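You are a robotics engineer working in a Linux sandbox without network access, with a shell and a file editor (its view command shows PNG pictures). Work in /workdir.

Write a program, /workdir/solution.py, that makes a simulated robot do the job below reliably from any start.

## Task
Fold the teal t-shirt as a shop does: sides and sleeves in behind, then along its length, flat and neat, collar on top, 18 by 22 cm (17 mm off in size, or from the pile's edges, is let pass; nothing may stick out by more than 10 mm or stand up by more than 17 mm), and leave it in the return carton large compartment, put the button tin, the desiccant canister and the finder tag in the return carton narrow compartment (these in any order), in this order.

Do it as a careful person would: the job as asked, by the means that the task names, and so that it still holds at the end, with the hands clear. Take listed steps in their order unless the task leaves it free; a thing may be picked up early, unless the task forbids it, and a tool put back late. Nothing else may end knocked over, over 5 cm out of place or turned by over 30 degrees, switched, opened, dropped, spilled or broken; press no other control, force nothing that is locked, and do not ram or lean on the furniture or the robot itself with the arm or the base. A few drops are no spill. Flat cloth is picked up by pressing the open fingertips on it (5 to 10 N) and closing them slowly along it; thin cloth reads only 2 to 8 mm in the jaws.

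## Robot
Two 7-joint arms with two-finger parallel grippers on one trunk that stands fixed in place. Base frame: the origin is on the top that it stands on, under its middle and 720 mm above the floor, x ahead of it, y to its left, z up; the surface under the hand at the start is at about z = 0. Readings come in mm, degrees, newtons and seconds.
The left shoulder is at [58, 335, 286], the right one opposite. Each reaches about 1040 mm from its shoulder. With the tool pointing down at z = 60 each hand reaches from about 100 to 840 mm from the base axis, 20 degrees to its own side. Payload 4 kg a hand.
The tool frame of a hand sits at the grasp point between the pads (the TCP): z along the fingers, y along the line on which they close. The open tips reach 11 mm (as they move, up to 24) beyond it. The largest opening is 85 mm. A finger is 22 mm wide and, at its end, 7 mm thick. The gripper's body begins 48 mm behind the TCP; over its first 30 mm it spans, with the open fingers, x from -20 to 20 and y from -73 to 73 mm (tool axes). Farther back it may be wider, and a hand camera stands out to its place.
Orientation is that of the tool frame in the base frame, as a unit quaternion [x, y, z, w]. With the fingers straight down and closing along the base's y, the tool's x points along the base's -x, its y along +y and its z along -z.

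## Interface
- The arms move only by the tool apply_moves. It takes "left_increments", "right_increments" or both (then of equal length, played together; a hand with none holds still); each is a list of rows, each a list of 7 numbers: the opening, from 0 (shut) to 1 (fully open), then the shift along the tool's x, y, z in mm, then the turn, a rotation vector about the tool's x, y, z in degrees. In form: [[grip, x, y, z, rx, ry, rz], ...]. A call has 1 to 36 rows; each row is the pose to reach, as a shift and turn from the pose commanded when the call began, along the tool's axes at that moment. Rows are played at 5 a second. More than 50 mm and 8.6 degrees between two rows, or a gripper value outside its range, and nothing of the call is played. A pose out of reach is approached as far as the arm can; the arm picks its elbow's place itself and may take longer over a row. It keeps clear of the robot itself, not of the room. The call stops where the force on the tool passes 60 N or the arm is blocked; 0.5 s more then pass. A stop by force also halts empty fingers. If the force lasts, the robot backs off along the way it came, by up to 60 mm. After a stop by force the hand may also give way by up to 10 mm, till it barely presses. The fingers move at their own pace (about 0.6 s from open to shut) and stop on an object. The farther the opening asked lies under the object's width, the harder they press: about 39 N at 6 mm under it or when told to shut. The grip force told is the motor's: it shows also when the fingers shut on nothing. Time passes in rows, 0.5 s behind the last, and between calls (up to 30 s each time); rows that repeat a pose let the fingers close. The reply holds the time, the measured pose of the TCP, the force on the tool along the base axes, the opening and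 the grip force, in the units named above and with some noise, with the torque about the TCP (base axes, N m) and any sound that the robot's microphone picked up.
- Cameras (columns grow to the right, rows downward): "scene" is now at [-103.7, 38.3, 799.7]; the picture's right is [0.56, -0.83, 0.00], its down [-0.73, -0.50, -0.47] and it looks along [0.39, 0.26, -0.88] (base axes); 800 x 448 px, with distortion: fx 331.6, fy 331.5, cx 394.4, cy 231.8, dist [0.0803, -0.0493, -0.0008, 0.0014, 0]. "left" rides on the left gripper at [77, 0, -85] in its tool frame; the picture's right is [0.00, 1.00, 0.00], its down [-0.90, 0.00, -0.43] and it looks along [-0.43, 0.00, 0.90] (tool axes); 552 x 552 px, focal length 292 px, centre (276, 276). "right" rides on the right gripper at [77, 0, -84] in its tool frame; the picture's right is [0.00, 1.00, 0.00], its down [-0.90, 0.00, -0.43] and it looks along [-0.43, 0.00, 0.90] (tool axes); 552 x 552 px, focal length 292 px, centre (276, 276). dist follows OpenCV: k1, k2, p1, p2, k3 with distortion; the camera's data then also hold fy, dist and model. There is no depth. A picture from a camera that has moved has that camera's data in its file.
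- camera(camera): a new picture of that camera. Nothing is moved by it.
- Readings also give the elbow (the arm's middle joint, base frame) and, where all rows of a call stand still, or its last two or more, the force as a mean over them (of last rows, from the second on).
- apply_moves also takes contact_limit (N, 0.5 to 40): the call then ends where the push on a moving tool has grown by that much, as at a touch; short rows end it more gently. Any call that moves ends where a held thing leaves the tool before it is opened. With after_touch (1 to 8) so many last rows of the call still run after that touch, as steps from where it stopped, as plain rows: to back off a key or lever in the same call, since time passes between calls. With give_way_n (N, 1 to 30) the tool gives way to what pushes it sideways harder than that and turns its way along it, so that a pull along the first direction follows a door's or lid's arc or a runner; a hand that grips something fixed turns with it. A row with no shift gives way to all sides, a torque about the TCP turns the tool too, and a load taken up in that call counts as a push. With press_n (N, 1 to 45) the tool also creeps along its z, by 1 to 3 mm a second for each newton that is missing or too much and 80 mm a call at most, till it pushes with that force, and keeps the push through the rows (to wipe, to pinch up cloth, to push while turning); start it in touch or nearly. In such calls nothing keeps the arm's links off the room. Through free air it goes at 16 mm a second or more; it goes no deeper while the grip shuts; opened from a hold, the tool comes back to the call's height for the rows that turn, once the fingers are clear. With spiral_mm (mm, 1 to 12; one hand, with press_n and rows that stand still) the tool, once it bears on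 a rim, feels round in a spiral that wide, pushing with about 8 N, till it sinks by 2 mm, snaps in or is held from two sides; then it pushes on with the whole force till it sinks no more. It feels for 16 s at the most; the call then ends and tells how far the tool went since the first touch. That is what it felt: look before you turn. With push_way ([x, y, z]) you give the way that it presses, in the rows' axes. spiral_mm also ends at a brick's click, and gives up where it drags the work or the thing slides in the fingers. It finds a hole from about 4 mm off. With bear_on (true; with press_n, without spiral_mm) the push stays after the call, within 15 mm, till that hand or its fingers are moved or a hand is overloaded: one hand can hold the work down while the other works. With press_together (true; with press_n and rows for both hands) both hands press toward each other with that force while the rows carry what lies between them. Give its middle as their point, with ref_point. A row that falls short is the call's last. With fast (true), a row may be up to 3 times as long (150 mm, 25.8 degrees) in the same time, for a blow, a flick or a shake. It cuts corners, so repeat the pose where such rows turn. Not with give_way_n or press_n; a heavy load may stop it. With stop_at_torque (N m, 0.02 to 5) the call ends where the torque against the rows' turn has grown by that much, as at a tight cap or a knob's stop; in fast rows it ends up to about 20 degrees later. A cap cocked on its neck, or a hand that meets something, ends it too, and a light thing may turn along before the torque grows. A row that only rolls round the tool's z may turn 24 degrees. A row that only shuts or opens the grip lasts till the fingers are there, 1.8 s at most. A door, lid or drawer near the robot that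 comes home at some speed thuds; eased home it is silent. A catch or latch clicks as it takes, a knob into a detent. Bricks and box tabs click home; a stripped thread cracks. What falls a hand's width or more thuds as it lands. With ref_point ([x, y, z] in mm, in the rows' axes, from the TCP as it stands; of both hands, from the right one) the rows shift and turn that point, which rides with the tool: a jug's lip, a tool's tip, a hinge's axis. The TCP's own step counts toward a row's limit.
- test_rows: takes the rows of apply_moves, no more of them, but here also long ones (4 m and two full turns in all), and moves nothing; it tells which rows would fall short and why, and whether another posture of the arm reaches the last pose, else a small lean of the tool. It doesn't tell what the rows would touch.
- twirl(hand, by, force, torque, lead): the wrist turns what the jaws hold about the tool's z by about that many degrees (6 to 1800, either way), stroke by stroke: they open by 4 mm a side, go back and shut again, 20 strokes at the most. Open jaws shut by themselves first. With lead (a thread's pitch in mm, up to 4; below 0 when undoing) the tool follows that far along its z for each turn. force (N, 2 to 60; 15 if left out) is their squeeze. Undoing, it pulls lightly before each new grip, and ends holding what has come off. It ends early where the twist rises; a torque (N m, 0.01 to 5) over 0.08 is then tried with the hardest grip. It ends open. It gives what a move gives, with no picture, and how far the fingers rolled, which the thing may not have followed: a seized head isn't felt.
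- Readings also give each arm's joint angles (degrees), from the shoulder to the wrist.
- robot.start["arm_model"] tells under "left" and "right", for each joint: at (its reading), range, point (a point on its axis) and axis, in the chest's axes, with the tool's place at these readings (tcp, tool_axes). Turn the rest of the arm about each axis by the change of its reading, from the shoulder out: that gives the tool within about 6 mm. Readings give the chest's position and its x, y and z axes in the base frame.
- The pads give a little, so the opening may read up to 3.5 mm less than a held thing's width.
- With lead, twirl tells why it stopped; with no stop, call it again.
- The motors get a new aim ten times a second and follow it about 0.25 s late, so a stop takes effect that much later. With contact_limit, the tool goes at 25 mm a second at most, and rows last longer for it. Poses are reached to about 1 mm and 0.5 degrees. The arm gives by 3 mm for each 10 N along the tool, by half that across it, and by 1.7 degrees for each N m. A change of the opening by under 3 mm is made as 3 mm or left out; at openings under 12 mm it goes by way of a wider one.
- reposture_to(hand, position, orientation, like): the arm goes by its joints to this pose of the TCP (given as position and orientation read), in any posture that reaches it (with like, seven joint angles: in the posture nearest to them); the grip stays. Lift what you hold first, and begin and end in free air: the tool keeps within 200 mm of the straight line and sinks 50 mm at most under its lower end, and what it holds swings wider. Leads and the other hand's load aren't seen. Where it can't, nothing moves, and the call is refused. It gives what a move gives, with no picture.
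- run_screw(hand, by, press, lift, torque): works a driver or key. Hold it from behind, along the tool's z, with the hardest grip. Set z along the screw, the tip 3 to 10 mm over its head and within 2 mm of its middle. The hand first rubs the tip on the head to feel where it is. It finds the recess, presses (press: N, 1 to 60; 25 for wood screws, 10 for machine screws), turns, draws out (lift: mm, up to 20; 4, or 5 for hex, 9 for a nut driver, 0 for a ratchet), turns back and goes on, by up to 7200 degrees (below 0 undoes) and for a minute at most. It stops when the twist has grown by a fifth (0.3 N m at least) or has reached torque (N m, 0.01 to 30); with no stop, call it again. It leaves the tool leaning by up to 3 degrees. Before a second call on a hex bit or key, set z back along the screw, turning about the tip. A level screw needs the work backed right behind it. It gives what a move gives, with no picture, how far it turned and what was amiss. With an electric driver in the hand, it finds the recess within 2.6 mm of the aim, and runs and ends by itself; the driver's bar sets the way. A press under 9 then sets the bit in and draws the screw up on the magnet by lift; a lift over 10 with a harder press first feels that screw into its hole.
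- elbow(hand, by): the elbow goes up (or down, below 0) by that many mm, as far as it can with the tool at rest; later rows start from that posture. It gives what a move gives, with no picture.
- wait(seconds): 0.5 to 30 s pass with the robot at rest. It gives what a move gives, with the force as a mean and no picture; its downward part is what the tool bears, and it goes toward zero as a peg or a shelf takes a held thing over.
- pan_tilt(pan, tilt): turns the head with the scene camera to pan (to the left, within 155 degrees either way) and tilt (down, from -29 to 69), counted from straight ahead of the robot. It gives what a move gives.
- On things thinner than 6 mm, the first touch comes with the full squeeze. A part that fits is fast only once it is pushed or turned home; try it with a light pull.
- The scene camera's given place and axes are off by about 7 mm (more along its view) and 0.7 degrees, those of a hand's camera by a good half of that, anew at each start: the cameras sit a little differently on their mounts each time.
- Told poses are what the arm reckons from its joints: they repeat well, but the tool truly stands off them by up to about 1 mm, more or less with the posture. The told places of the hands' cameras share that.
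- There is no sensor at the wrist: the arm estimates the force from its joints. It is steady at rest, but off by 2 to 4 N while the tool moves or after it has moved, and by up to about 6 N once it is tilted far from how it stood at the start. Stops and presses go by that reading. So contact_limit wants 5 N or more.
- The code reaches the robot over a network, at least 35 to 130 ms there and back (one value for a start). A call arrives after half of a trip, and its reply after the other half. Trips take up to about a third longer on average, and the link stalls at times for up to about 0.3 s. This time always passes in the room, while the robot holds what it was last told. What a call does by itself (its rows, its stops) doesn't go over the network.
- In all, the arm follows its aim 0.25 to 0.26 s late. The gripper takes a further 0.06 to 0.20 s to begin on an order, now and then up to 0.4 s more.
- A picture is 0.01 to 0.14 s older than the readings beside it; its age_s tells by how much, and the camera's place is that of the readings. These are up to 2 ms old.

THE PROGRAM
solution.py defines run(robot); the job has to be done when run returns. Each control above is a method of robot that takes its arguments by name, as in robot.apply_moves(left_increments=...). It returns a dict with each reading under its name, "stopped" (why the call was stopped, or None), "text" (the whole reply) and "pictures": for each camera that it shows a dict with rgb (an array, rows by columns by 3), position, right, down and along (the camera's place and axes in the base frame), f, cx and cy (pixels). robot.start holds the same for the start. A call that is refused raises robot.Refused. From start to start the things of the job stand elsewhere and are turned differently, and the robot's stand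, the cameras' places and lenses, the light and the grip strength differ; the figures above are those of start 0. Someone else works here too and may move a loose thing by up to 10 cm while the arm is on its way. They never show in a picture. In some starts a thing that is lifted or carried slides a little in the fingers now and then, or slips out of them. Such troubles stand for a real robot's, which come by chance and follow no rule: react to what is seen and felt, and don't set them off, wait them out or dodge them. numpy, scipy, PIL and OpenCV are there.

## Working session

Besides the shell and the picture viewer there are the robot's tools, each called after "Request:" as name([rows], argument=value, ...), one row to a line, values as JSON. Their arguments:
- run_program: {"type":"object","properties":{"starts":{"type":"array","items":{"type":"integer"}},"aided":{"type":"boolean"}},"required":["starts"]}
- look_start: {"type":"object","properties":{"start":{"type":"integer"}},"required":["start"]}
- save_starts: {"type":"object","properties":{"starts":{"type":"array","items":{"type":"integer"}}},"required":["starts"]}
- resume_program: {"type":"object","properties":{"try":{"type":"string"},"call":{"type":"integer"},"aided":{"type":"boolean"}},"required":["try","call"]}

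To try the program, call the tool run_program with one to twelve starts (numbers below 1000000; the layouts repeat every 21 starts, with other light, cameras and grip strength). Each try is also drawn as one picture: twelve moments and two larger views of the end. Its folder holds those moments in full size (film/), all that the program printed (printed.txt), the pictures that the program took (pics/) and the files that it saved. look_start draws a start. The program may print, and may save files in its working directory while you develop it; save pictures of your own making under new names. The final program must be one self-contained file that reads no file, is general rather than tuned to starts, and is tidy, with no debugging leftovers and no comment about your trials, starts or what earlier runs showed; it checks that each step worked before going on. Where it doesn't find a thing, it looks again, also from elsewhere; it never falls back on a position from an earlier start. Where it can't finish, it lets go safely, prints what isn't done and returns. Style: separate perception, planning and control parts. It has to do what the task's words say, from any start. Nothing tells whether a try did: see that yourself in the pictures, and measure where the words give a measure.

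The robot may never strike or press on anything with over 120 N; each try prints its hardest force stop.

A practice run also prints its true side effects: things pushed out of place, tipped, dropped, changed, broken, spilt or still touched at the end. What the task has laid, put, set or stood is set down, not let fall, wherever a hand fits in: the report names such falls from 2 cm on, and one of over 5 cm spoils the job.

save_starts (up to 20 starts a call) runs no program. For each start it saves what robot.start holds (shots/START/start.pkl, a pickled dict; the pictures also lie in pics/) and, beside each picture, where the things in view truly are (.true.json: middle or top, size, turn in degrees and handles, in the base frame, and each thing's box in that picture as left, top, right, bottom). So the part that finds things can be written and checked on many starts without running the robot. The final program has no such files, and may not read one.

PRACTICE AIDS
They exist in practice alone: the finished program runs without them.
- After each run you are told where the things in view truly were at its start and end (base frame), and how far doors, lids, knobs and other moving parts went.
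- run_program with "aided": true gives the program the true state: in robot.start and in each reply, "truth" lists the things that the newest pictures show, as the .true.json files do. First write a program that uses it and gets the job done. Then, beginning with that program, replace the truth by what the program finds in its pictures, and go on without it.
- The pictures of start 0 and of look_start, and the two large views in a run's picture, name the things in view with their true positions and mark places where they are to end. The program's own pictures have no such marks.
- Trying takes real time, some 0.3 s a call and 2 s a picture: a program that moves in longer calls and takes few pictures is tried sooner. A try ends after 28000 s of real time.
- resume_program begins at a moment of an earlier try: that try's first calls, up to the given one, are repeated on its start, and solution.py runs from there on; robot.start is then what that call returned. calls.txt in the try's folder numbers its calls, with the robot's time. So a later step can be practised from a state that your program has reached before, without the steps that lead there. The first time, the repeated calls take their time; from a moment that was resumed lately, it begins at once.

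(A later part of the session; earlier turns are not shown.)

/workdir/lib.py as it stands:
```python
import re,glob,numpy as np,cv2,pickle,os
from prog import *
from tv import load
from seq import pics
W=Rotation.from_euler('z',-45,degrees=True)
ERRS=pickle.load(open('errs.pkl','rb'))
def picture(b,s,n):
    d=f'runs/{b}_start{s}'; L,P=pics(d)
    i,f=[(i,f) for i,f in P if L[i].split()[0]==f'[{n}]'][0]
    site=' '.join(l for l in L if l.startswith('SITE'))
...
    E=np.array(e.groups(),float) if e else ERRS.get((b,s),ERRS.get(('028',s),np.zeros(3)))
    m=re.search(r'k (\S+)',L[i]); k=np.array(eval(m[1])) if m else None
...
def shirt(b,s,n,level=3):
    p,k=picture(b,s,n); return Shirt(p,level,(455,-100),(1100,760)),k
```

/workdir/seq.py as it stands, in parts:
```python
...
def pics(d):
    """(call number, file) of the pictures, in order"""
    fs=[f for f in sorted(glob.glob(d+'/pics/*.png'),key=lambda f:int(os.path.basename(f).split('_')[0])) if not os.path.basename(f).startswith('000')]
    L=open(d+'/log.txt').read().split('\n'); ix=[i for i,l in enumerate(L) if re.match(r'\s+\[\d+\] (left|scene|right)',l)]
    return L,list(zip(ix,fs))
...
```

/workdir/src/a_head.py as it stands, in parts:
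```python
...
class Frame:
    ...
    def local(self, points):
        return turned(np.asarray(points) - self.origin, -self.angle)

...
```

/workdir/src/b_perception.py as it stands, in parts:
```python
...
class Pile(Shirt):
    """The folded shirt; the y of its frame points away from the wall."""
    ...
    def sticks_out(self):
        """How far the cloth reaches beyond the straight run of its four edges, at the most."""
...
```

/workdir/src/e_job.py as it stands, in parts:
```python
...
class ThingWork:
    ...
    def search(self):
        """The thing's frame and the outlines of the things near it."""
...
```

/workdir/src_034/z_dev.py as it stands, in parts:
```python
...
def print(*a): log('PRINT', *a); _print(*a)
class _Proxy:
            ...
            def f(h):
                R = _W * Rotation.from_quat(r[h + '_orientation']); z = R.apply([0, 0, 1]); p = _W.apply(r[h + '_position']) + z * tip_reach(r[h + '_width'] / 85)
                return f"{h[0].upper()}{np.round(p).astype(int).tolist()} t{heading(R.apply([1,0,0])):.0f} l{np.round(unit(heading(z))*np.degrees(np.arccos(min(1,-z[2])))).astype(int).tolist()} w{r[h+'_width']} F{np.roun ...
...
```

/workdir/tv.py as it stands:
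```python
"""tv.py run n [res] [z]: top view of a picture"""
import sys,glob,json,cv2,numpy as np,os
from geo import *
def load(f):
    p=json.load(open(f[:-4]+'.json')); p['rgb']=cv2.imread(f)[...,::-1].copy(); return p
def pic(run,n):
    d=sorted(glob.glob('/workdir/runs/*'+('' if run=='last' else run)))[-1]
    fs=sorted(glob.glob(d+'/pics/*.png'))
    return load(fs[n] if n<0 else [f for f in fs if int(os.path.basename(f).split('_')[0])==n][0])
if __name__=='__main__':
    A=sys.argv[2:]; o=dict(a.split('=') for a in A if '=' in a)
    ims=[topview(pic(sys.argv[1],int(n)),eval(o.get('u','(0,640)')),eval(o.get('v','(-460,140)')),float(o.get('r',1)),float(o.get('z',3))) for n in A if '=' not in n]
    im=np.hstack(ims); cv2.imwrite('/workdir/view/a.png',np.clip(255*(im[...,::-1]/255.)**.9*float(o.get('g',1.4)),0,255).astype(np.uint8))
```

```bash
cd /workdir && cat -n src/e_job.py
```

```text
     1	# ------------------------------------------------------------------------------------------ job
     2	
     3	ROUNDS, SPREADING_STEPS = 4, 30
     4	
     5	
     6	class Site:
     7	    """The robot at its counter: the wall, the carton, and the mat where the shirt is folded."""
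     8	
     9	    def __init__(self, robot):
    10	        angle, distance = self.locate_wall(robot)
    11	        to_work = Rotation.from_euler("z", -angle, degrees=True)
    12	        self.reach = Reach(robot.start, to_work, -distance)
    13	        self.arms = Arms(robot, to_work, self.reach)
    14	        self.carton = self.locate_carton()
    15	        self.calibrate()
    16	        near_side = self.carton.world(rectangle(CARTON_SIZE))[:, 0].min()
    17	        self.mat = Frame((min(305, near_side - 203), self.reach.wall + 496), 0)
    18	        self.room = min(near_side - self.mat.origin[0] - 178, 50)  # between the mat and the carton
    19	
    20	    @staticmethod
    21	    def locate_wall(robot):
    22	        reply = robot.start
    23	        for pan in (20, -20, 60, None):
    24	            try:
    25	                return find_wall(Picture(reply["pictures"]["scene"], Rotation.identity()),
    26	                                 np.arange(-90, 90, 0.5), np.arange(250.0, 750, 6))
    27	            except Setback:
    28	                if pan is None:
    29	                    raise
    30	                robot.pan_tilt(pan=pan, tilt=55)
    31	                reply = robot.camera(camera="scene")
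    32	
    33	    def from_head(self, find):
    34	        """What `find` makes of the head camera's picture, turning the head till it is found."""
    35	        for direction, tilt in ((-20, 58), (15, 55), (-50, 60), (-20, 68)):
    36	            self.arms.aim_head(direction, tilt)
    37	            try:
    38	                return find(self.arms.picture("scene"))
    39	            except Setback as setback:
    40	                missing = setback
    41	        raise missing
    42	
    43	    def locate_carton(self):
    44	        return self.from_head(lambda picture: find_carton(picture, (500, self.reach.wall + 380), (1100, 760)))
    45	
    46	    def rest(self):
    47	        return pose((70, self.reach.wall + 130), 230, 0, self.arms.poses[RIGHT][6], (-17, 0))
    48	
    49	    def look(self, place, height, turn=-90):
    50	        """The left camera's picture from above a place, with the right hand out of the way."""
    51	        self.arms.move(48, left=[view_pose(place, height, turn)], right=[self.rest()])
    52	        for hand in SIDE:
    53	            self.arms.unwind(hand)
    54	        return self.arms.picture(LEFT)
    55	
    56	    def calibrate(self):
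    57	        """Finds the left camera's error from two opposite views of the carton, then the wall."""
    58	        for _ in range(3):
    59	            pictures = [self.look(self.carton.origin, 500, turn) for turn in (90, -90)]
    60	            error = find_camera_error(pictures, self.arms.to_work, self.carton.origin)
    61	            self.carton = find_carton(pictures[1], self.carton.origin, (440, 540))
    62	            if length(error / (16, 16, 32)) < 1:
    63	                self.arms.camera_error = error
    64	                break
    65	        self.see_carton()
    66	        picture = self.look((300, self.reach.wall + 220), 520)
    67	        self.reach.wall = -find_wall(picture, np.arange(-3, 3.1, 0.5),
    68	                                     np.arange(-40, 40, 2) - self.reach.wall)[1]
    69	
    70	    def see_carton(self):
    71	        """Finds the carton anew from above, and returns that picture."""
    72	        try:
    73	            picture = self.look(self.carton.origin, 480)
    74	            self.carton = find_carton(picture, self.carton.origin, (520, 620))
    75	        except Setback:
    76	            place = self.locate_carton().origin
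    77	            picture = self.look(place, 500)
    78	            self.carton = find_carton(picture, place, (520, 620))
    79	        return picture
    80	
    81	    def large_compartment(self):
    82	        """The large compartment's frame, its y away from the wall."""
    83	        return Frame(self.carton.world((0, LARGE_MIDDLE)), wrapped(self.carton.angle, 180))
    84	
    85	    def narrow_compartment(self):
    86	        return Frame(self.carton.world((0, NARROW_MIDDLE)), self.carton.angle)
    87	
    88	
    89	class ShirtWork:
    90	    """Spreads the shirt face down with its collar to the wall, folds it and lays it in the carton."""
    91	
    92	    def __init__(self, site):
    93	        self.site, self.arms, self.reach, self.mat = site, site.arms, site.reach, site.mat
    94	        self.last_holds = []
    95	
    96	    def do(self):
    97	        """Folds the shirt, anew if it does not come out well; tells whether it did."""
    98	        for rounds_left in reversed(range(ROUNDS)):
    99	            try:
   100	                shirt = self.spread()
   101	                frame = shirt.body()[0]
   102	                for side in (1, -1):
   103	                    shirt = self.fold_side(shirt, frame, side)
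   104	                self.carry(self.fold_length(shirt, frame, strict=rounds_left > 0))
   105	                self.flatten()
   106	                if self.lies_well():
   107	                    return True
   108	                if not rounds_left:
   109	                    return False
   110	            except Setback as setback:
   111	                print("t-shirt:", setback)
   112	                self.put_down()
   113	        raise Setback("the t-shirt could not be folded")
   114	
   115	    def survey(self, level=3):
   116	        """The shirt as the left camera sees it from above the mat."""
   117	        picture = self.site.look(self.mat.world((0, -210)), 580)
   118	        return Shirt(picture, level, self.mat.world((150, -150)), (1100, 760))
   119	
   120	    def aside(self, turn=0):
   121	        return pose(self.mat.world((330, 70)), 360, turn)
   122	
   123	    def pinch(self, **pinches):
   124	        """Takes hold of the cloth; a hand that comes up empty tries again, deeper and wider."""
   125	        hands = list(pinches)
   126	        for clearance in (120, 45, 45):
   127	            plans = {hand: plan_pinch(self.reach, hand, pinch) for hand, pinch in pinches.items()}
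   128	            for wide, *_ in plans.values():
   129	                fingers = Frame(wide[:2], wide[3]).world(rectangle((22, wide[6] * JAW + 14)))
   130	                if self.site.carton.gap(fingers, CARTON_SIZE).min() < 10:
   131	                    raise Setback("the fingers would come too near to the carton")
   132	            self.arms.pinch(plans, clearance)
   133	            pinches = {hand: pinch._replace(grip=min(pinch.grip + 0.13, 1), spot=pinch.spot + (
   134	                           0 if pinch.inward is None else 7 * unit(pinch.inward)))
   135	                       for hand, pinch in pinches.items() if not self.arms.holds(hand)}
   136	            if not pinches:
   137	                break
   138	        self.arms.check_hold(*hands)
   139	
   140	    def put_down(self):
   141	        """Takes empty hands out of the way, lowers what the others hold onto the mat, and lets go."""
   142	        arms, poses = self.arms, self.arms.poses
   143	        holding = [hand for hand in SIDE if arms.holds(hand)]
   144	        for hand in set(SIDE) - set(holding):
   145	            arms.release(hand)
   146	            arms.move(**{hand: [self.aside() if hand == LEFT else self.site.rest()]})
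   147	        high = [hand for hand in holding if poses[hand][2] > 130]
   148	        if high:
   149	            arms.move(**{hand: [pose(self.mat.world((SIDE[hand] * 90, -180)), max(poses[hand][2], 300), 0),
   150	                                pose(self.mat.world((SIDE[hand] * 110, -280)), 40, 0)] for hand in high})
   151	        if holding:
   152	            arms.release(*holding)
   153	
   154	    def spread(self):
   155	        """Works on the shirt as its state allows, till it lies flat on the mat."""
   156	        side_lays, draws = 0, self.plan_draws(1)
   157	        for _ in range(SPREADING_STEPS):
   158	            shirt = self.survey()
   159	            frame, miss, _ = shirt.body()
   160	            flanks = [flank for flank in map(shirt.flank, (1, -1)) if flank]
   161	            offset = self.mat.local(frame.origin)
   162	            laid = (miss < 19 and abs(frame.angle) < 12 and length(offset) < 110
   163	                    and len(shirt.points) > 0.76 * SHIRT_AREA and not shirt.shows_print)
   164	            if laid and length(offset) < 25 and shirt.is_flat(1 if draws else 1.9):
   165	                return shirt
   166	            try:
   167	                if (self.site.carton.gap(shirt.points, CARTON_SIZE) == 0).mean() > 0.3:
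   168	                    self.fetch_back(shirt)
   169	                elif laid and draws:
   170	                    self.draw_out(shirt, frame, *draws.pop(0))
   171	                elif flanks and side_lays < 2:
   172	                    side_lays += 1
   173	                    draws = self.plan_draws(self.lay_by_side(shirt, min(flanks, key=lambda flank: flank.miss)))
   174	                else:
   175	                    side_lays = 0
   176	                    self.pull_out(shirt)
   177	            except Setback as setback:
   178	                print("t-shirt:", setback)
   179	                self.put_down()
   180	        raise Setback("the t-shirt would not lie flat")
   181	
   182	    def plan_draws(self, way):
   183	        """The edges by which a shirt laid along `way` is drawn round the mat, and where to."""
   184	        beyond = way * self.beyond(way)
   185	        circuit = [("shoulders", (beyond, -42)), (-way, (0, -42)), ("hem", (0, 0))]
   186	        return circuit + [(way, (beyond, 0))] + circuit
   187	
   188	    def beyond(self, way):
   189	        return self.site.room if way > 0 else np.clip(self.mat.origin[0] - 255, 0, 50)
   190	
   191	    def fetch_back(self, shirt):
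   192	        """Lifts the shirt out of the carton, and lays it on the mat."""
   193	        goal = self.site.large_compartment()
   194	        inside = shirt.points[goal.gap(shirt.points, LARGE_SIZE - 110) == 0]
   195	        if not len(inside):
   196	            return self.pull_out(shirt)
   197	        pinch = Pinch(inside[shirt.depth(inside).argmax()], goal.angle - 90, 0.6)
   198	        self.arms.pinch({LEFT: [changed(each, CARTON_FLOOR + 1) for each in plan_pinch(self.reach, LEFT, pinch)]}, 120)
   199	        self.arms.check_hold(LEFT)
   200	        self.arms.draw(left=[pose(goal.world((-30, -30)), 420, -90)])
   201	        self.put_down()
   202	
   203	    def pull_out(self, shirt):
   204	        """Hangs the shirt by a tip, takes the tip farthest from it too, and lays it out by both."""
   205	        arms, mat = self.arms, self.mat
   206	        tip, inward = choose_tip(shirt, self.reach, self.site.carton, self.last_holds)
   207	        spot, self.last_holds = tip + 24 * unit(inward), [tip]
   208	        turn = self.reach.turn_for(RIGHT, spot, inward, 20)
   209	        arms.move(left=[self.aside()])
   210	        self.pinch(right=Pinch(spot, turn, 0.6))
   211	        top, end = mat.world((195 + 0.75 * (mat.origin[0] - 305), -100)), np.array([80, mat.origin[1] - 360])
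   212	        final = -60 if abs(wrapped(turn - inward)) < 90 else 120
   213	        low = 560 - length(top - end)
   214	        arms.draw(right=[pose(spot + (0, -20), 180, turn), pose(top - (40, 20), 400, final)]
   215	                  + 3 * [pose(top, 560, final)])
   216	        arms.draw(right=[pose((top + end) / 2, (560 + low) / 2, final), pose(end, low, final)],
   217	                  left=[self.aside(-45), pose(mat.world((270, 10)), 380, -90)])
   218	
   219	        arms.move(48, left=[view_pose(top + (-90, -60), 480, -90)])
   220	        rope = Shirt(arms.picture(LEFT), 3, top + (-150, -100), (700, 600))
   221	        tip, inward = rope.tip(length(rope.rim - end))
   222	        spot = tip + 19 * unit(inward)
   223	        turn = self.reach.turn_for(LEFT, spot, inward + 90, -45)
   224	        span = min(0.95 * (length(spot - end) + 0.75 * low), 430)
   225	        self.pinch(left=Pinch(spot, turn, 0.44, inward))
   226	
   227	        left = mat.world((152, -65))
   228	        right, hang = left - span * unit(18), np.array([left[0] + 80, self.reach.wall + 85])
   229	        arms.draw(left=[pose(tip + (0, -30), 180, turn)] + 3 * [pose(hang, 350, turn)],
   230	                  right=[pose(end + (15, 0), 220, final)] + 3 * [pose(hang + (-span, 15), 350, final)])
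   231	        arms.draw(left=[pose(left + (40, -170), 180, turn), pose(left, 11, turn)],
   232	                  right=[pose(right + (35, -90), 180, final), pose(right, 20, final)])
   233	        arms.release(LEFT, RIGHT, grip=0.4)
   234	        self.last_holds = [left, right]
   235	
   236	    def lay_by_side(self, shirt, flank):
   237	        """Hangs the shirt by a hem corner and the cuff above it, and lays it down on its print."""
   238	        side, sleeve, hem, _ = flank
   239	        limit = self.reach.bearing(RIGHT, sleeve.world((side * CUFF[0], CUFF[1]))) + 150
   240	        self.pinch(left=side_pinch(shirt, hem, side, -PINCH_DEPTH, -90),
   241	                   right=side_pinch(shirt, sleeve, side, CUFF[1] + 4, min(90, limit - sleeve.angle)))
   242	        turns, now = {LEFT: -90, RIGHT: 90}, dict(self.arms.poses)
   243	        inward = side * unit(hem.angle)
   244	        self.arms.draw(**{hand: [pose(now[hand][:2] - (z - 370) * inward, z - 280, now[hand][3])]
   245	                          + 3 * [pose(self.mat.world((120, y - 10)), z, turns[hand])]
   246	                          for hand, y, z in ((LEFT, -PINCH_DEPTH, 451), (RIGHT, CUFF[1], 540))})
   247	        hanging = Shirt(self.arms.picture("scene"), 300, self.mat.world((150, -200)), (700, 700))
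   248	        way = -1 if hanging.shows_print else 1
   249	        self.arms.draw(36, **plan_side_lay(self.mat, turns, way, self.beyond(way)))
   250	        self.last_holds = []
   251	        self.arms.release(LEFT, RIGHT)
   252	        return way
   253	
   254	    def draw_out(self, shirt, frame, edge, offset):
   255	        """Takes an edge with both hands, and draws the shirt smooth over the counter by it."""
   256	        holds, goal = plan_holds(shirt, frame, edge), Frame(self.mat.world(offset), 0)
   257	        self.pinch(**{hand: pinch for hand, (pinch, _) in holds.items()})
   258	        ways = {}
   259	        for hand, (pinch, place) in holds.items():
   260	            now, end, turn = self.arms.poses[hand], goal.world(place), pinch.turn - frame.angle
   261	            ways[hand] = [pose(now[:2] + part * (end - now[:2]), z, turn, lean=now[4:6])
   262	                          for part, z in ((0.25, 20), (0.9, 16), (1, 7))]
   263	        self.arms.draw(16, **ways)
   264	        self.arms.release(LEFT, RIGHT, grip=0.35)
   265	
   266	    def fold_side(self, shirt, frame, side):
   267	        """Turns one side with its sleeve onto the back."""
   268	        pinches, arcs = {}, {}
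   269	        for hand, y, turn, line in ((LEFT, -16, -90, 86), (RIGHT, CUFF[1] + 14, 90, 84)):
   270	            pinches[hand] = side_pinch(shirt, frame, side, y, turn)
   271	            x = frame.local(pinches[hand].spot)[0]
   272	            arcs[hand] = plan_fold(frame, (x, y), (2 * side * line - x, y), turn, 0.75, 8, (0, 0), (25 * side, 0))
   273	        self.pinch(**pinches)
   274	        self.arms.draw(30, **arcs)
   275	        self.arms.release(LEFT, RIGHT, grip=0.35)
   276	        shirt = self.survey(level=6)
   277	        edges = np.array([side * shirt.edge(frame, 0, side, y, 40) for y in (-40, -130, -220, -310)])
   278	        print("t-shirt: side folded at", edges.round())
   279	        if abs(edges - 88).max() > 13:
   280	            raise Setback("the side fold is off its line")
   281	        return shirt
   282	
   283	    def fold_length(self, strip, frame, strict):
   284	        """Lifts the hem, which draws the strip clear of the wall, and turns it over onto the collar."""
   285	        middle = np.mean([strip.edge(frame, 0, side, y) for side in (1, -1) for y in (-60, -200, -340)])
   286	        frame = Frame(frame.world((middle, 0)), frame.angle)
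   287	        self.pinch(**plan_hem_pinches(strip, frame))
   288	        self.arms.draw(30, **plan_pair_way(frame, HEM_HOLDS, [(-28, 60), (-15, 170), (-80, 180), (-145, 168)]))
   289	        collar = Shirt(self.arms.picture(LEFT), 5, frame.world((0, -350)), (320, 240))
   290	        end = np.mean([collar.edge(frame, 1, -1, side * COLLAR[0], 15) for side in (1, -1)]) + HEM_DEPTH + 32
   291	        self.arms.draw(30, **plan_pair_way(frame, HEM_HOLDS,
   292	                                           [(end + 118, 155), (end + 55, 120), (end + 15, 70), (end, 22)]))
   293	        self.arms.release(LEFT, RIGHT)
   294	        place = self.mat.world((0, -240))
   295	        pile = Pile(self.site.look(place, 450), 12, place)
   296	        print("t-shirt: folded to", pile.size.round())
   297	        if strict and (abs(pile.size - PILE_SIZE - (5, 8)).max() > 19 or pile.fill < 0.83):
   298	            raise Setback("the halves do not lie on each other")
   299	        return pile
   300	
   301	    def carry(self, pile):
   302	        """Takes the pile by hem and collar together, and lays it in the carton with the collar up."""
   303	        self.site.see_carton()
   304	        frame, y = pile.frame, 58 - pile.size[1] / 2
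   305	        pinches = plan_corner_pinches(pile, y)
   306	        holds = {hand: (frame.local(pinch.spot)[0], 0, -4 * SIDE[hand]) for hand, pinch in pinches.items()}
   307	        self.arms.move(48, **{hand: [pose(frame.world((110 * side, y)), 200, pinches[hand].turn)]
   308	                              for hand, side in SIDE.items()})
   309	        self.pinch(**pinches)
   310	        self.arms.draw(30, **plan_pair_way(frame, holds, [(y + 15, 70)]))
   311	        self.arms.draw(30, **plan_pair_way(frame, holds, [(y + 85, 170), (y + 105, 265)]))
   312	        goal = self.site.large_compartment()
   313	        self.arms.draw(40, **plan_pair_way(goal, holds, 3 * [(-175, 265)]))
   314	        self.arms.draw(25, **plan_pair_way(goal, holds, [(-175, 190), (-75, 165), (3, 115), (47, 55), (60, 18)]))
   315	        self.arms.release(LEFT, RIGHT)
   316	
   317	    def see_pile(self):
   318	        """The pile in the carton, and whether it lies within the large compartment."""
   319	        picture, goal = self.site.see_carton(), self.site.large_compartment()
   320	        pile = Pile(picture, 16, goal.origin)
   321	        return pile, goal.gap(pile.rim, LARGE_SIZE).max() < 4
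   322	
   323	    def flatten(self):
   324	        """Strokes the shoulders smooth where they were held, and pats the pile flat."""
   325	        pile, within = self.see_pile()
   326	        if not within or abs(pile.size - PILE_SIZE).max() > 40:
   327	            raise Setback("the pile has not landed well in the carton")
   328	        self.arms.move(30, left=plan_strokes(self.reach, pile))
   329	        self.arms.move(48, left=plan_pats(pile))
   330	
   331	    def lies_well(self):
   332	        pile, within = self.see_pile()
   333	        print(f"t-shirt: pile of {pile.size[0]:.0f} by {pile.size[1]:.0f} mm, "
   334	              f"{pile.sticks_out():.0f} mm stick out")
   335	        return (within and pile.shows_chest() and pile.fill > 0.87 and pile.sticks_out() <= 10
   336	                and abs(pile.size - PILE_SIZE - 1).max() <= 15)
   337	
   338	
   339	class ThingWork:
   340	    """Puts one small thing in the narrow compartment with the left hand."""
   341	
   342	    def __init__(self, site, thing):
   343	        self.site, self.arms, self.reach, self.thing = site, site.arms, site.reach, thing
   344	
   345	    def do(self):
   346	        """Puts the thing in, unless it is there; tells whether it is seen there in the end."""
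   347	        for rounds_left in reversed(range(ROUNDS + 2)):
   348	            try:
   349	                frame, others = self.search()
   350	                if self.site.narrow_compartment().gap(frame.origin, NARROW_SIZE - 14) == 0:
   351	                    return True
   352	                if rounds_left:
   353	                    self.put_in(*self.pick_up(frame, others))
   354	            except Setback as setback:
   355	                print(self.thing.name + ":", setback)
   356	                self.arms.let_go(LEFT)
   357	        return False
   358	
   359	    def find(self, picture, thing, place, size):
   360	        return find_thing(picture, thing, place, size, self.site.carton, self.reach.wall)
   361	
   362	    def search(self):
   363	        """The thing's frame and the outlines of the things near it."""
   364	        picture = self.site.see_carton()
   365	        frame = self.find(picture, self.thing, self.site.narrow_compartment().origin, (300, 300))
   366	        if frame and self.site.carton.gap(frame.origin, CARTON_SIZE) == 0:
   367	            return frame, []
   368	        for offset in ((-70, 150), (90, 170), (-220, 60), (-350, -150), (0, -250)):
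   369	            place = self.site.carton.world(offset)
   370	            picture = self.site.look(place, 470, self.reach.turn_for(LEFT, place, 90, -90))
   371	            frames = {each: self.find(picture, each, place, (700, 500)) for each in THINGS}
   372	            if frames[self.thing]:
   373	                return frames[self.thing], [frame.world(polyline(rectangle((each.length, each.width)), 5))
   374	                                            for each, frame in frames.items() if frame and each != self.thing]
   375	        raise Setback(f"the {self.thing.name} is not in view")
   376	
   377	    def pick_up(self, frame, others):
   378	        arms, thing = self.arms, self.thing
   379	        obstacles = np.vstack(others + [self.site.carton.world(polyline(rectangle(CARTON_SIZE), 5))])
   380	        for _ in range(4):
   381	            grasp = plan_grasp(self.reach, thing, frame, obstacles)
   382	            arms.approach(left=[changed(arms.poses[LEFT], 0, grasp[6]), changed(grasp, 70)])
   383	            seen = self.find(arms.picture(LEFT), thing, frame.origin, (300, 300))
   384	            if seen is None:
   385	                raise Setback("it is no longer where it was")
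   386	            moved, frame = length(seen.origin - frame.origin), seen
   387	            if moved < 8:
   388	                break
   389	        grasp[:2] = frame.origin
   390	        arms.approach(left=[changed(grasp, 40)])
   391	        if arms.move(contact_limit=10, left=[grasp]):
   392	            raise Setback("a finger met something")
   393	        arms.move(left=3 * [changed(grasp, 0, 0)])
   394	        self.check_hold()
   395	        arms.move(30, left=[changed(grasp, CARTON_HEIGHT + 12, 0)])
   396	        self.check_hold()
   397	        return frame, grasp
   398	
   399	    def check_hold(self):
   400	        if self.arms.width(LEFT) < self.thing.width - 6:
   401	            raise Setback("it is not in the fingers")
   402	
   403	    def put_in(self, frame, grasp):
   404	        """Sets the thing down in its slot or, if it does not go down there, back where it stood."""
   405	        setting = plan_setting(self.reach, self.thing, frame, grasp, self.site.carton)
   406	        for place in (setting, grasp):
   407	            height = grasp[2] + CARTON_HEIGHT + 12
   408	            self.arms.move(30, left=[changed(each, height - each[2], 0) for each in (self.arms.poses[LEFT], place)])
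   409	            self.check_hold()
   410	            self.arms.move(contact_limit=7, left=[changed(place, -2, 0)])
   411	            if self.arms.poses[LEFT][2] < place[2] + 12:
   412	                break
   413	        self.arms.open_and_rise(LEFT)
   414	
   415	
   416	def do_job(site, done):
   417	    shirt_work = ShirtWork(site)
   418	    done["teal t-shirt"] = shirt_work.do()
   419	    for _ in range(2):
   420	        for thing in THINGS:
   421	            done[thing.name] = ThingWork(site, thing).do()
   422	    done["teal t-shirt"] = shirt_work.lies_well()
   423	
   424	
   425	def run(robot):
   426	    done = dict.fromkeys(["teal t-shirt"] + [thing.name for thing in THINGS], False)
   427	    site = None
   428	    try:
   429	        site = Site(robot)
   430	        do_job(site, done)
   431	    except (Setback, robot.Refused) as reason:
   432	        print("stopped:", reason)
   433	        for hand in SIDE if site else ():
   434	            with suppress(Setback):
   435	                site.arms.let_go(hand)
   436	    undone = [name for name in done if not done[name]]
   437	    print("not done: " + ", ".join(undone) if undone else "done")
```

```bash
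cd /workdir && cat t20.py && python t20.py 035 2>&1 | tail -30; ls; ls tries 2>/dev/null | tail -15
```

```text
import glob,re,sys,numpy as np,prog as S
from lib import *
b=sys.argv[1]
for d in sorted(glob.glob(f'runs/{b}_*'),key=lambda d:int(d.split('start')[-1])):
    s=int(d.split('start')[-1]); L=open(d+'/log.txt').read().split('\n')
    I=[i for i,l in enumerate(L) if 'fold_length' in l and l.startswith('[')]
    if not I: continue
    K=lambda l:(np.array(eval(re.search(r'k (\S+)',l)[1])),np.array(eval(re.search(r'neck (\S+)',l)[1])))
    H=lambda l:np.array([eval(x) for x in re.findall(r'[LR](\[[-\d,]+\])',l)]); Wd=lambda l:re.findall(r' w(\S+)',l)
    k0,n0=K([l for l in L[:I[0]] if ' k [' in l][-1]); pin=[L[i] for i in I if 'pinch<' in L[i]][-1]; dr=[L[i] for i in I if 'draw<' in L[i]]
    k1,n1=K([l for l in L[I[0]:] if ' k [' in l][0]); P=[i for i,l in enumerate(L) if l.startswith('PILE')]
    k2,n2=K(L[P[0]-1]); m=re.findall(r'-?\d+\.?\d*',L[P[0]]); fold=float(m[1])+float(m[4])/2
    k3,n3=K(L[P[-1]-1]); cp=[l for l in L if 'pinch<carry' in l][-1]
    print(s,'strip',k0[:2,1]-n0[1],'depth',(k0[:2,1].mean()-H(pin)[:,1]).round(),Wd(pin),'hang',k1[:2,2]-168,'neck move',n2[1]-n1[1],'hand-neck',H(dr[-1])[:,1]-n2[1],'hem-neck',k2[:2,1]-n2[1],'fold-neck',fold-n2[1],'L',m[4],'carry',H(cp)[:,1]-n2[1],Wd(cp),'END',k3[:2,1]-n3[1])
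24 strip [415 423] depth [17. 26.] ['2.9', '3.6'] hang [20  8] neck move 0 hand-neck [46 46] hem-neck [16 12] fold-neck 211.5 L 229. carry [39 40] ['7.6', '8.3'] END [3 9]
25 strip [414 423] depth [18. 24.] ['3.6', '3.6'] hang [20 14] neck move 1 hand-neck [43 46] hem-neck [15 19] fold-neck 213.5 L 229. carry [39 41] ['8.0', '8.0'] END [ 0 -2]
30 strip [416 421] depth [14. 22.] ['2.4', '7.9'] hang [19 -1] neck move 1 hand-neck [48 49] hem-neck [23 37] fold-neck 224.5 L 233. carry [46 42] ['6.4', '8.4'] END [-1 -9]
31 strip [405 408] depth [ 8. 16.] ['3.3', '6.3'] hang [ 0 -6] neck move -2 hand-neck [36 31] hem-neck [ 7 14] fold-neck 204.5 L 223. carry [41 40] ['8.5', '7.8'] END [22 15]
32 strip [413 416] depth [14. 22.] ['3.2', '4.4'] hang [24 14] neck move 0 hand-neck [40 38] hem-neck [4 8] fold-neck 209.0 L 228. carry [38 39] ['7.2', '6.0'] END [15  1]
33 strip [417 422] depth [20. 24.] ['2.9', '4.0'] hang [22  9] neck move 0 hand-neck [50 48] hem-neck [15 13] fold-neck 218.5 L 227. carry [45 43] ['7.9', '7.6'] END [11 11]
34 strip [416 423] depth [18. 24.] ['2.7', '7.2'] hang [20  5] neck move 0 hand-neck [51 50] hem-neck [20 17] fold-neck 224.5 L 233. carry [48 41] ['7.2', '8.4'] END [-1  2]
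35 strip [412 415] depth [22. 28.] ['3.7', '7.5'] hang [ 8 18] neck move -2 hand-neck [39 37] hem-neck [22  3] fold-neck 204.0 L 224. carry [39 39] ['7.1', '7.1'] END [41 21]
__pycache__
aided.py
build.sh
cu.py
dev.py
errs.pkl
fs.py
geo.py
grid.py
joints.txt
kin.py
layouts.json
lg.sh
lib.py
log.txt
mock.py
mock2.py
mock3.py
mock4.py
mont.py
mp.py
pics
piles.py
pl.py
prog.py
rope.py
runs
sc.npy
seq.py
shots
show.py
solution.py
src
src_027
src_034
st.py
start0
surveys.py
sv.py
t1.py
t10.py
t11.py
t12.py
t13.py
t14.py
t15.py
t16.py
t17.py
t18.py
t19.py
t2.py
t20.py
t21.py
t22.py
t3.py
t4.py
t5.py
t6.py
t7.py
t8.py
t9.py
truthlib.py
tv.py
view
x1.py
x2.py
x3.py
xr.py
```

```bash
cd /workdir && cat lib.py pl.py && ls runs | tail -30 && ls runs/035_*start35 && tail -60 runs/035_*start35/log.txt | cut -c1-220 | grep -n "PILE\|PRINT\|left k"
```

```text
import re,glob,numpy as np,cv2,pickle,os
from prog import *
from tv import load
from seq import pics
W=Rotation.from_euler('z',-45,degrees=True)
ERRS=pickle.load(open('errs.pkl','rb'))
def picture(b,s,n):
    d=f'runs/{b}_start{s}'; L,P=pics(d)
    i,f=[(i,f) for i,f in P if L[i].split()[0]==f'[{n}]'][0]
    site=' '.join(l for l in L if l.startswith('SITE'))
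    e=re.search(r'err3 \[\s*(\S+)\s+(\S+)\s+(\S+?)\s*\]',site)
    E=np.array(e.groups(),float) if e else ERRS.get((b,s),ERRS.get(('028',s),np.zeros(3)))
    m=re.search(r'k (\S+)',L[i]); k=np.array(eval(m[1])) if m else None
    return Picture(load(f),W,E*('left' in f)),k
def shirt(b,s,n,level=3):
    p,k=picture(b,s,n); return Shirt(p,level,(455,-100),(1100,760)),k
"""pl.py batch [only=]: mat pile, landed pile, final pile (close) of each start"""
import sys,re,glob,cv2,numpy as np,prog as S
from lib import *
o=dict(a.split('=') for a in sys.argv[2:] if '=' in a); R=[]; b=sys.argv[1]; z=float(o.get('z',1))
for d in sorted(glob.glob(f'runs/{b}_*'),key=lambda d:int(d.split('start')[-1])):
    s=int(d.split('start')[-1])
    if 'only' in o and str(s) not in o['only'].split(','): continue
    L,P=pics(d); T=[]
    for i,f in P:
        if not (i+1<len(L) and L[i+1].startswith('PILE')): continue
        n=int(L[i].split()[0][1:-1]); c=np.array(re.search(r'PILE \[\s*(\S+)\s+(\S+?)\s*\]',L[i+1]).groups(),float)
        p,k=picture(b,s,n); g=np.dstack(np.meshgrid(np.arange(-115,115,1/z),np.arange(135,-135,-1/z)))+c
        im=p.colours(g,16)[...,::-1]; im=np.clip(im*150/np.median(im[...,1]),0,255).astype(np.uint8).copy()
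        if k is not None:
            for j,q in enumerate(k): cv2.circle(im,(int((q[0]-c[0]+115)*z),int((135-q[1]+c[1])*z)),3,(0,0,255) if j<2 else (255,255,255),1)
        m=re.search(r'top \S+',L[i]); cv2.putText(im,f"{s}:{n} "+(m[0] if m else ''),(3,14),0,.5,(0,255,255)); T.append(im)
    T=[T[i] for i in eval(o.get('c','range(len(T))')) if i<len(T)] if T else T
    R+=T
k=int(o.get('k',6))
while len(R)%k: R.append(0*R[0])
cv2.imwrite('view/a.png',np.vstack([np.hstack(R[i:i+k]) for i in range(0,len(R),k)]))
028_start1
028_start14
028_start15
028_start17
028_start18
028_start19
028_start20
028_start3
028_start4
028_start5
028_start6
028_start7
029_start15
030_start15
031_start15
032_start15
033_start15
034_start15
035_start24
035_start25
035_start26
035_start27
035_start28
035_start29
035_start30
035_start31
035_start32
035_start33
035_start34
035_start35
calls.txt
film
film.png
joints.txt
log.txt
pics
printed.txt
solution.py
5:     [118] left k [[638,75,17],[724,55,16],[624,-31,23],[743,-30,14]] neck [693,34,18] top 38.0 open 0.27
6:PILE [682. -42.] -4 [191. 218.] out 9 fill 0.91 print 2125 True
7:PRINT t-shirt: pile of 191 by 218 mm,9 mm stick out
8:PRINT shirt True
10:     [120] left k [[638,75,17],[724,55,16],[624,-31,23],[743,-30,14]] neck [693,34,18] top 38.0 open 0.27
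12:     [122] left k [[638,75,17],[724,55,16],[624,-31,23],[743,-30,14]] neck [693,34,18] top 38.0 open 0.27
14:     [124] left k [[638,75,17],[724,55,16],[624,-31,23],[743,-30,14]] neck [693,34,18] top 38.0 open 0.27
16:     [126] left k [[638,75,17],[724,55,16],[624,-31,23],[743,-30,14]] neck [693,34,18] top 38.0 open 0.27 but [395,100,10] 0 des [689,194,17] 0 fin [773,206,11] 0 ret [685,-16,18] 0
18:     [128] left k [[638,75,17],[724,55,16],[624,-31,23],[743,-30,14]] neck [693,34,18] top 38.0 open 0.27 but [395,100,10] 0 des [689,194,17] 0 fin [773,206,11] 0 ret [685,-16,18] 0
27:     [137] left k [[638,75,17],[724,55,16],[624,-31,23],[743,-30,14]] neck [693,34,18] top 38.0 open 0.27
28:PRINT button tin True
30:     [139] left k [[638,75,17],[724,55,16],[624,-31,23],[743,-30,14]] neck [693,34,18] top 38.0 open 0.27
32:     [141] left k [[638,75,17],[724,55,16],[624,-31,23],[743,-30,14]] neck [693,34,18] top 38.0 open 0.27 but [617,115,14] 0 des [689,194,17] 0 fin [773,206,11] 0 ret [685,-16,18] 0
34:     [143] left k [[638,75,17],[724,55,16],[624,-31,23],[743,-30,14]] neck [693,34,18] top 38.0 open 0.27 but [617,115,14] 0 des [689,194,17] 0 fin [773,206,11] 0 ret [685,-16,18] 0
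43:     [152] left k [[638,75,17],[724,55,16],[624,-31,23],[743,-30,14]] neck [693,34,18] top 38.0 open 0.27
44:PRINT desiccant canister True
46:     [154] left k [[638,75,17],[724,55,16],[624,-31,23],[743,-30,14]] neck [693,34,18] top 38.0 open 0.27
48:     [156] left k [[638,75,17],[724,55,16],[624,-31,23],[743,-30,14]] neck [693,34,18] top 38.0 open 0.27 but [617,115,14] 0 des [754,110,21] 0 fin [773,206,11] 0 ret [685,-16,18] 0
50:     [158] left k [[638,75,17],[724,55,16],[624,-31,23],[743,-30,14]] neck [693,34,18] top 38.0 open 0.27 but [617,115,14] 0 des [754,110,21] 0 fin [773,206,11] 0 ret [685,-16,18] 0 gre [895,-214,7] 90
59:     [167] left k [[638,75,17],[724,55,16],[624,-31,23],[743,-30,14]] neck [693,34,18] top 38.0 open 0.27
60:PRINT finder tag True
```

```bash
cd /workdir && rm -f view/a.png && python pl.py 035 z=1.5 c=[2] k=4 && cat > t23.py <<'E'
import sys,re,glob,numpy as np,prog as S
from lib import *
b=sys.argv[1]
for d in sorted(glob.glob(f'runs/{b}_*'),key=lambda d:int(d.split('start')[-1])):
    s=int(d.split('start')[-1]); L,P=pics(d)
    I=[i for i,f in P if i+1<len(L) and L[i+1].startswith('PILE')]
    if len(I)<3: continue
    i=I[-1]; n=int(L[i].split()[0][1:-1]); c=np.array(re.search(r'PILE \[\s*(\S+)\s+(\S+?)\s*\]',L[i+1]).groups(),float)
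    p,k=picture(b,s,n); pile=Pile(p,16,c); neck=np.array(eval(re.search(r'neck (\S+)',L[i])[1]))
    far=pile.size[1]/2; f=pile.frame
    top=np.percentile(pile.printed[:,1],98)
    print(s,pile.size.round(),'far-print',round(far-top),'far-neck',round(far-f.local(neck[:2])[1]),'neck x',round(f.local(neck[:2])[0]),'print x',round(np.median(pile.printed[:,0])),'n',len(pile.printed),'far-hem',(far-f.local(k[:2,:2])[:,1]).round(),'hem x',f.local(k[:2,:2])[:,0].round(),'out',round(pile.sticks_out()),round(pile.fill,2))
E
python t23.py 035
```

```text
24 [182. 218.] far-print 160 far-neck 14 neck x -1 print x 1 n 2697 far-hem [11.  4.] hem x [-31.  36.] out 5 0.93
25 [187. 221.] far-print 159 far-neck 13 neck x -7 print x -5 n 3034 far-hem [12. 17.] hem x [-24.  32.] out 10 0.91
30 [178. 219.] far-print 162 far-neck 14 neck x 2 print x 3 n 2534 far-hem [15. 23.] hem x [-31.  24.] out 8 0.93
31 [188. 217.] far-print 164 far-neck 28 neck x 0 print x 0 n 2357 far-hem [ 6. 14.] hem x [-52.  40.] out 2 0.95
32 [182. 218.] far-print 161 far-neck 22 neck x 4 print x 2 n 2681 far-hem [ 6. 22.] hem x [-32.  40.] out 3 0.93
33 [184. 212.] far-print 158 far-neck 16 neck x 2 print x 6 n 2442 far-hem [4. 4.] hem x [-40.  26.] out 2 0.96
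34 [181. 216.] far-print 158 far-neck 12 neck x -3 print x -2 n 2726 far-hem [14. 10.] hem x [-34.  27.] out 7 0.93
35 [189. 221.] far-print 170 far-neck 41 neck x 7 print x 9 n 2190 far-hem [ 2. 19.] hem x [-49.  38.] out 12 0.92
```

View /workdir/view/a.png

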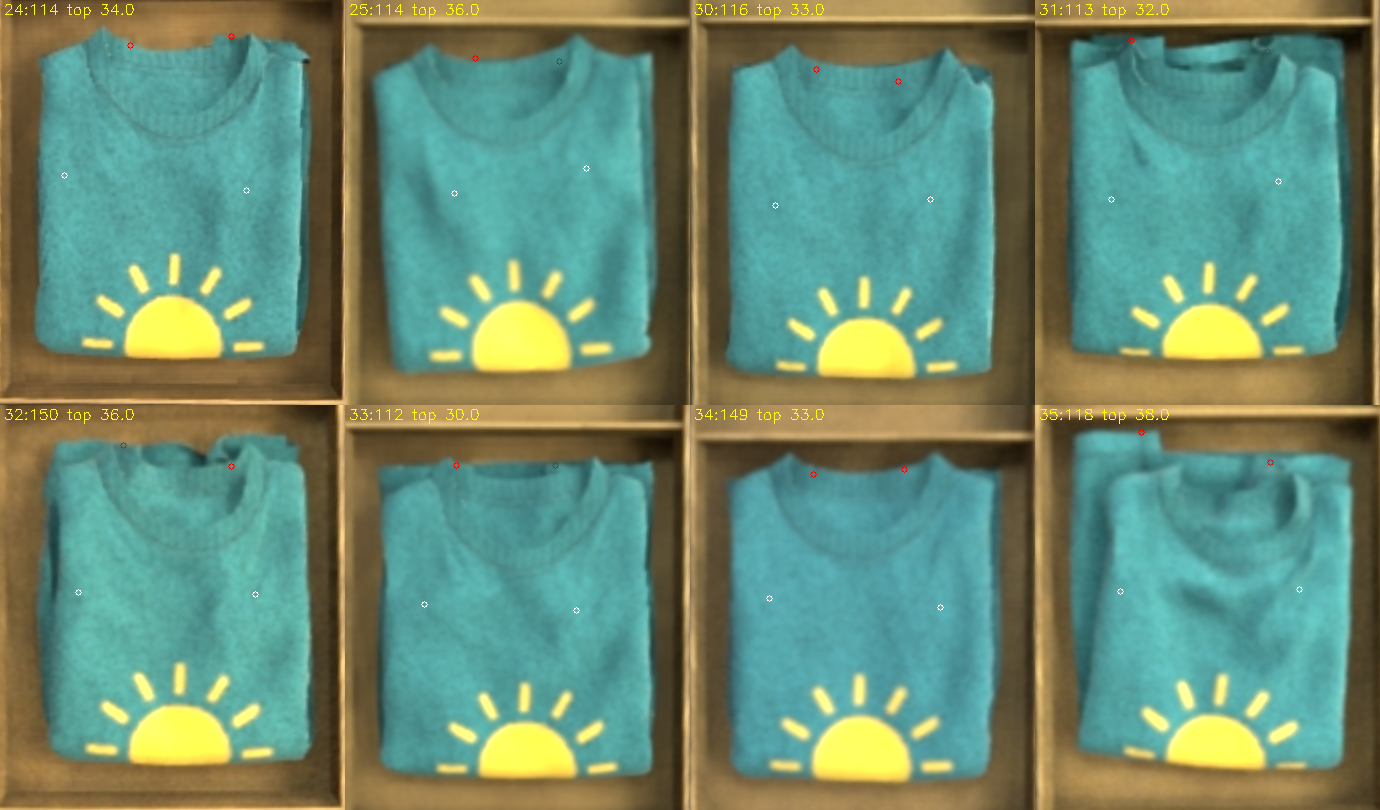

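```bash
cd /workdir && rm -f view/a.png && python pl.py 035 z=1.4 only=31,32,35 k=3 && python -c "
import cv2;a=cv2.imread('view/a.png');print(a.shape)"; grep -n "carry\|fold_length" runs/035_start35/log.txt | cut -c1-200
```

```text
(1134, 966, 3)
98:[88 1215 t=184.7] pinch<fold_length 13 L[364,51,125] t1 l[-27,0] w47.3 F[2,-1,2] | R[253,44,124] t1 l[14,-2] w47.3 F[0,0,1] 
99:[89 1223 t=186.2] pinch<fold_length 5 L[364,50,8] t1 l[-27,-1] w47.9 F[2,-1,9] | R[253,45,5] t1 l[14,-2] w47.6 F[0,0,3] 
100:[90 1249 t=188.1] pinch<fold_length 6 L[363,28,8] t1 l[-27,0] w3.7 F[1,3,12] | R[254,22,6] t1 l[14,-2] w7.5 F[-1,1,4] 
101:[91 1300 t=192.1] draw<fold_length 13 L[367,-91,168] t1 l[-10,0] w3.7 F[3,-1,-1] | R[256,-94,168] t1 l[14,0] w4.4 F[0,1,1] 
103:[93 1357 t=195.3] draw<fold_length 9 L[370,-233,22] t1 l[-10,0] w3.7 F[2,-1,2] | R[259,-235,22] t1 l[9,0] w4.4 F[0,0,0] 
104:[94 1383 t=197.4] release<fold_length 5 L[370,-233,117] t1 l[-10,0] w34.3 F[3,1,0] | R[259,-235,117] t1 l[9,0] w34.3 F[-1,0,0] 
105:[95 1389 t=200.3] look<fold_length 12 L[306,-132,329] t-89 l[0,-10] w0.0 F[1,1,-2] | R[73,-317,230] t0 l[-17,0] w34.3 F[-1,1,0] 
114:[102 1413 t=211.4] carry<dev 12 L[423,-230,200] t0 l[0,0] w0.0 F[2,0,-1] | R[203,-232,200] t1 l[0,0] w0.0 F[0,0,0] 
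115:[103 1415 t=212.7] pinch<carry 4 L[383,-266,121] t0 l[-3,4] w73.1 F[2,0,0] | R[245,-268,120] t0 l[3,4] w73.1 F[0,0,0] 
117:[104 1430 t=214.4] pinch<carry 5 L[383,-267,5] t0 l[-3,4] w74.1 F[0,-1,8] | R[245,-267,4] t0 l[3,4] w74.1 F[-1,1,10] 
118:[105 1495 t=217.3] pinch<carry 9 L[383,-233,6] t1 l[-3,21] w7.1 F[2,-2,14] | R[247,-233,5] t-0 l[3,21] w7.1 F[3,-1,16] 
119:[106 1533 t=219.3] draw<carry 3 L[383,-216,70] t1 l[-4,0] w6.5 F[0,-1,0] | R[244,-216,69] t0 l[4,0] w7.1 F[0,1,0] 
120:[107 1563 t=221.7] draw<carry 9 L[381,-125,266] t1 l[-4,0] w6.5 F[1,-2,-1] | R[243,-126,265] t0 l[4,0] w7.1 F[0,1,-1] 
121:[108 1606 t=224.8] draw<carry 12 L[755,-224,265] t0 l[-3,-3] w6.5 F[1,0,-1] | R[617,-224,265] t-1 l[27,6] w7.1 F[1,1,-1] 
122:[109 1678 t=229.1] draw<carry 18 L[754,11,20] t0 l[-4,0] w6.5 F[2,-2,5] | R[616,11,19] t-0 l[27,3] w7.1 F[0,1,2] 
123:[110 1713 t=231.9] release<carry 6 L[753,11,113] t0 l[-4,0] w34.3 F[0,0,0] | R[615,10,112] t-0 l[30,3] w34.0 F[1,2,0] 
```

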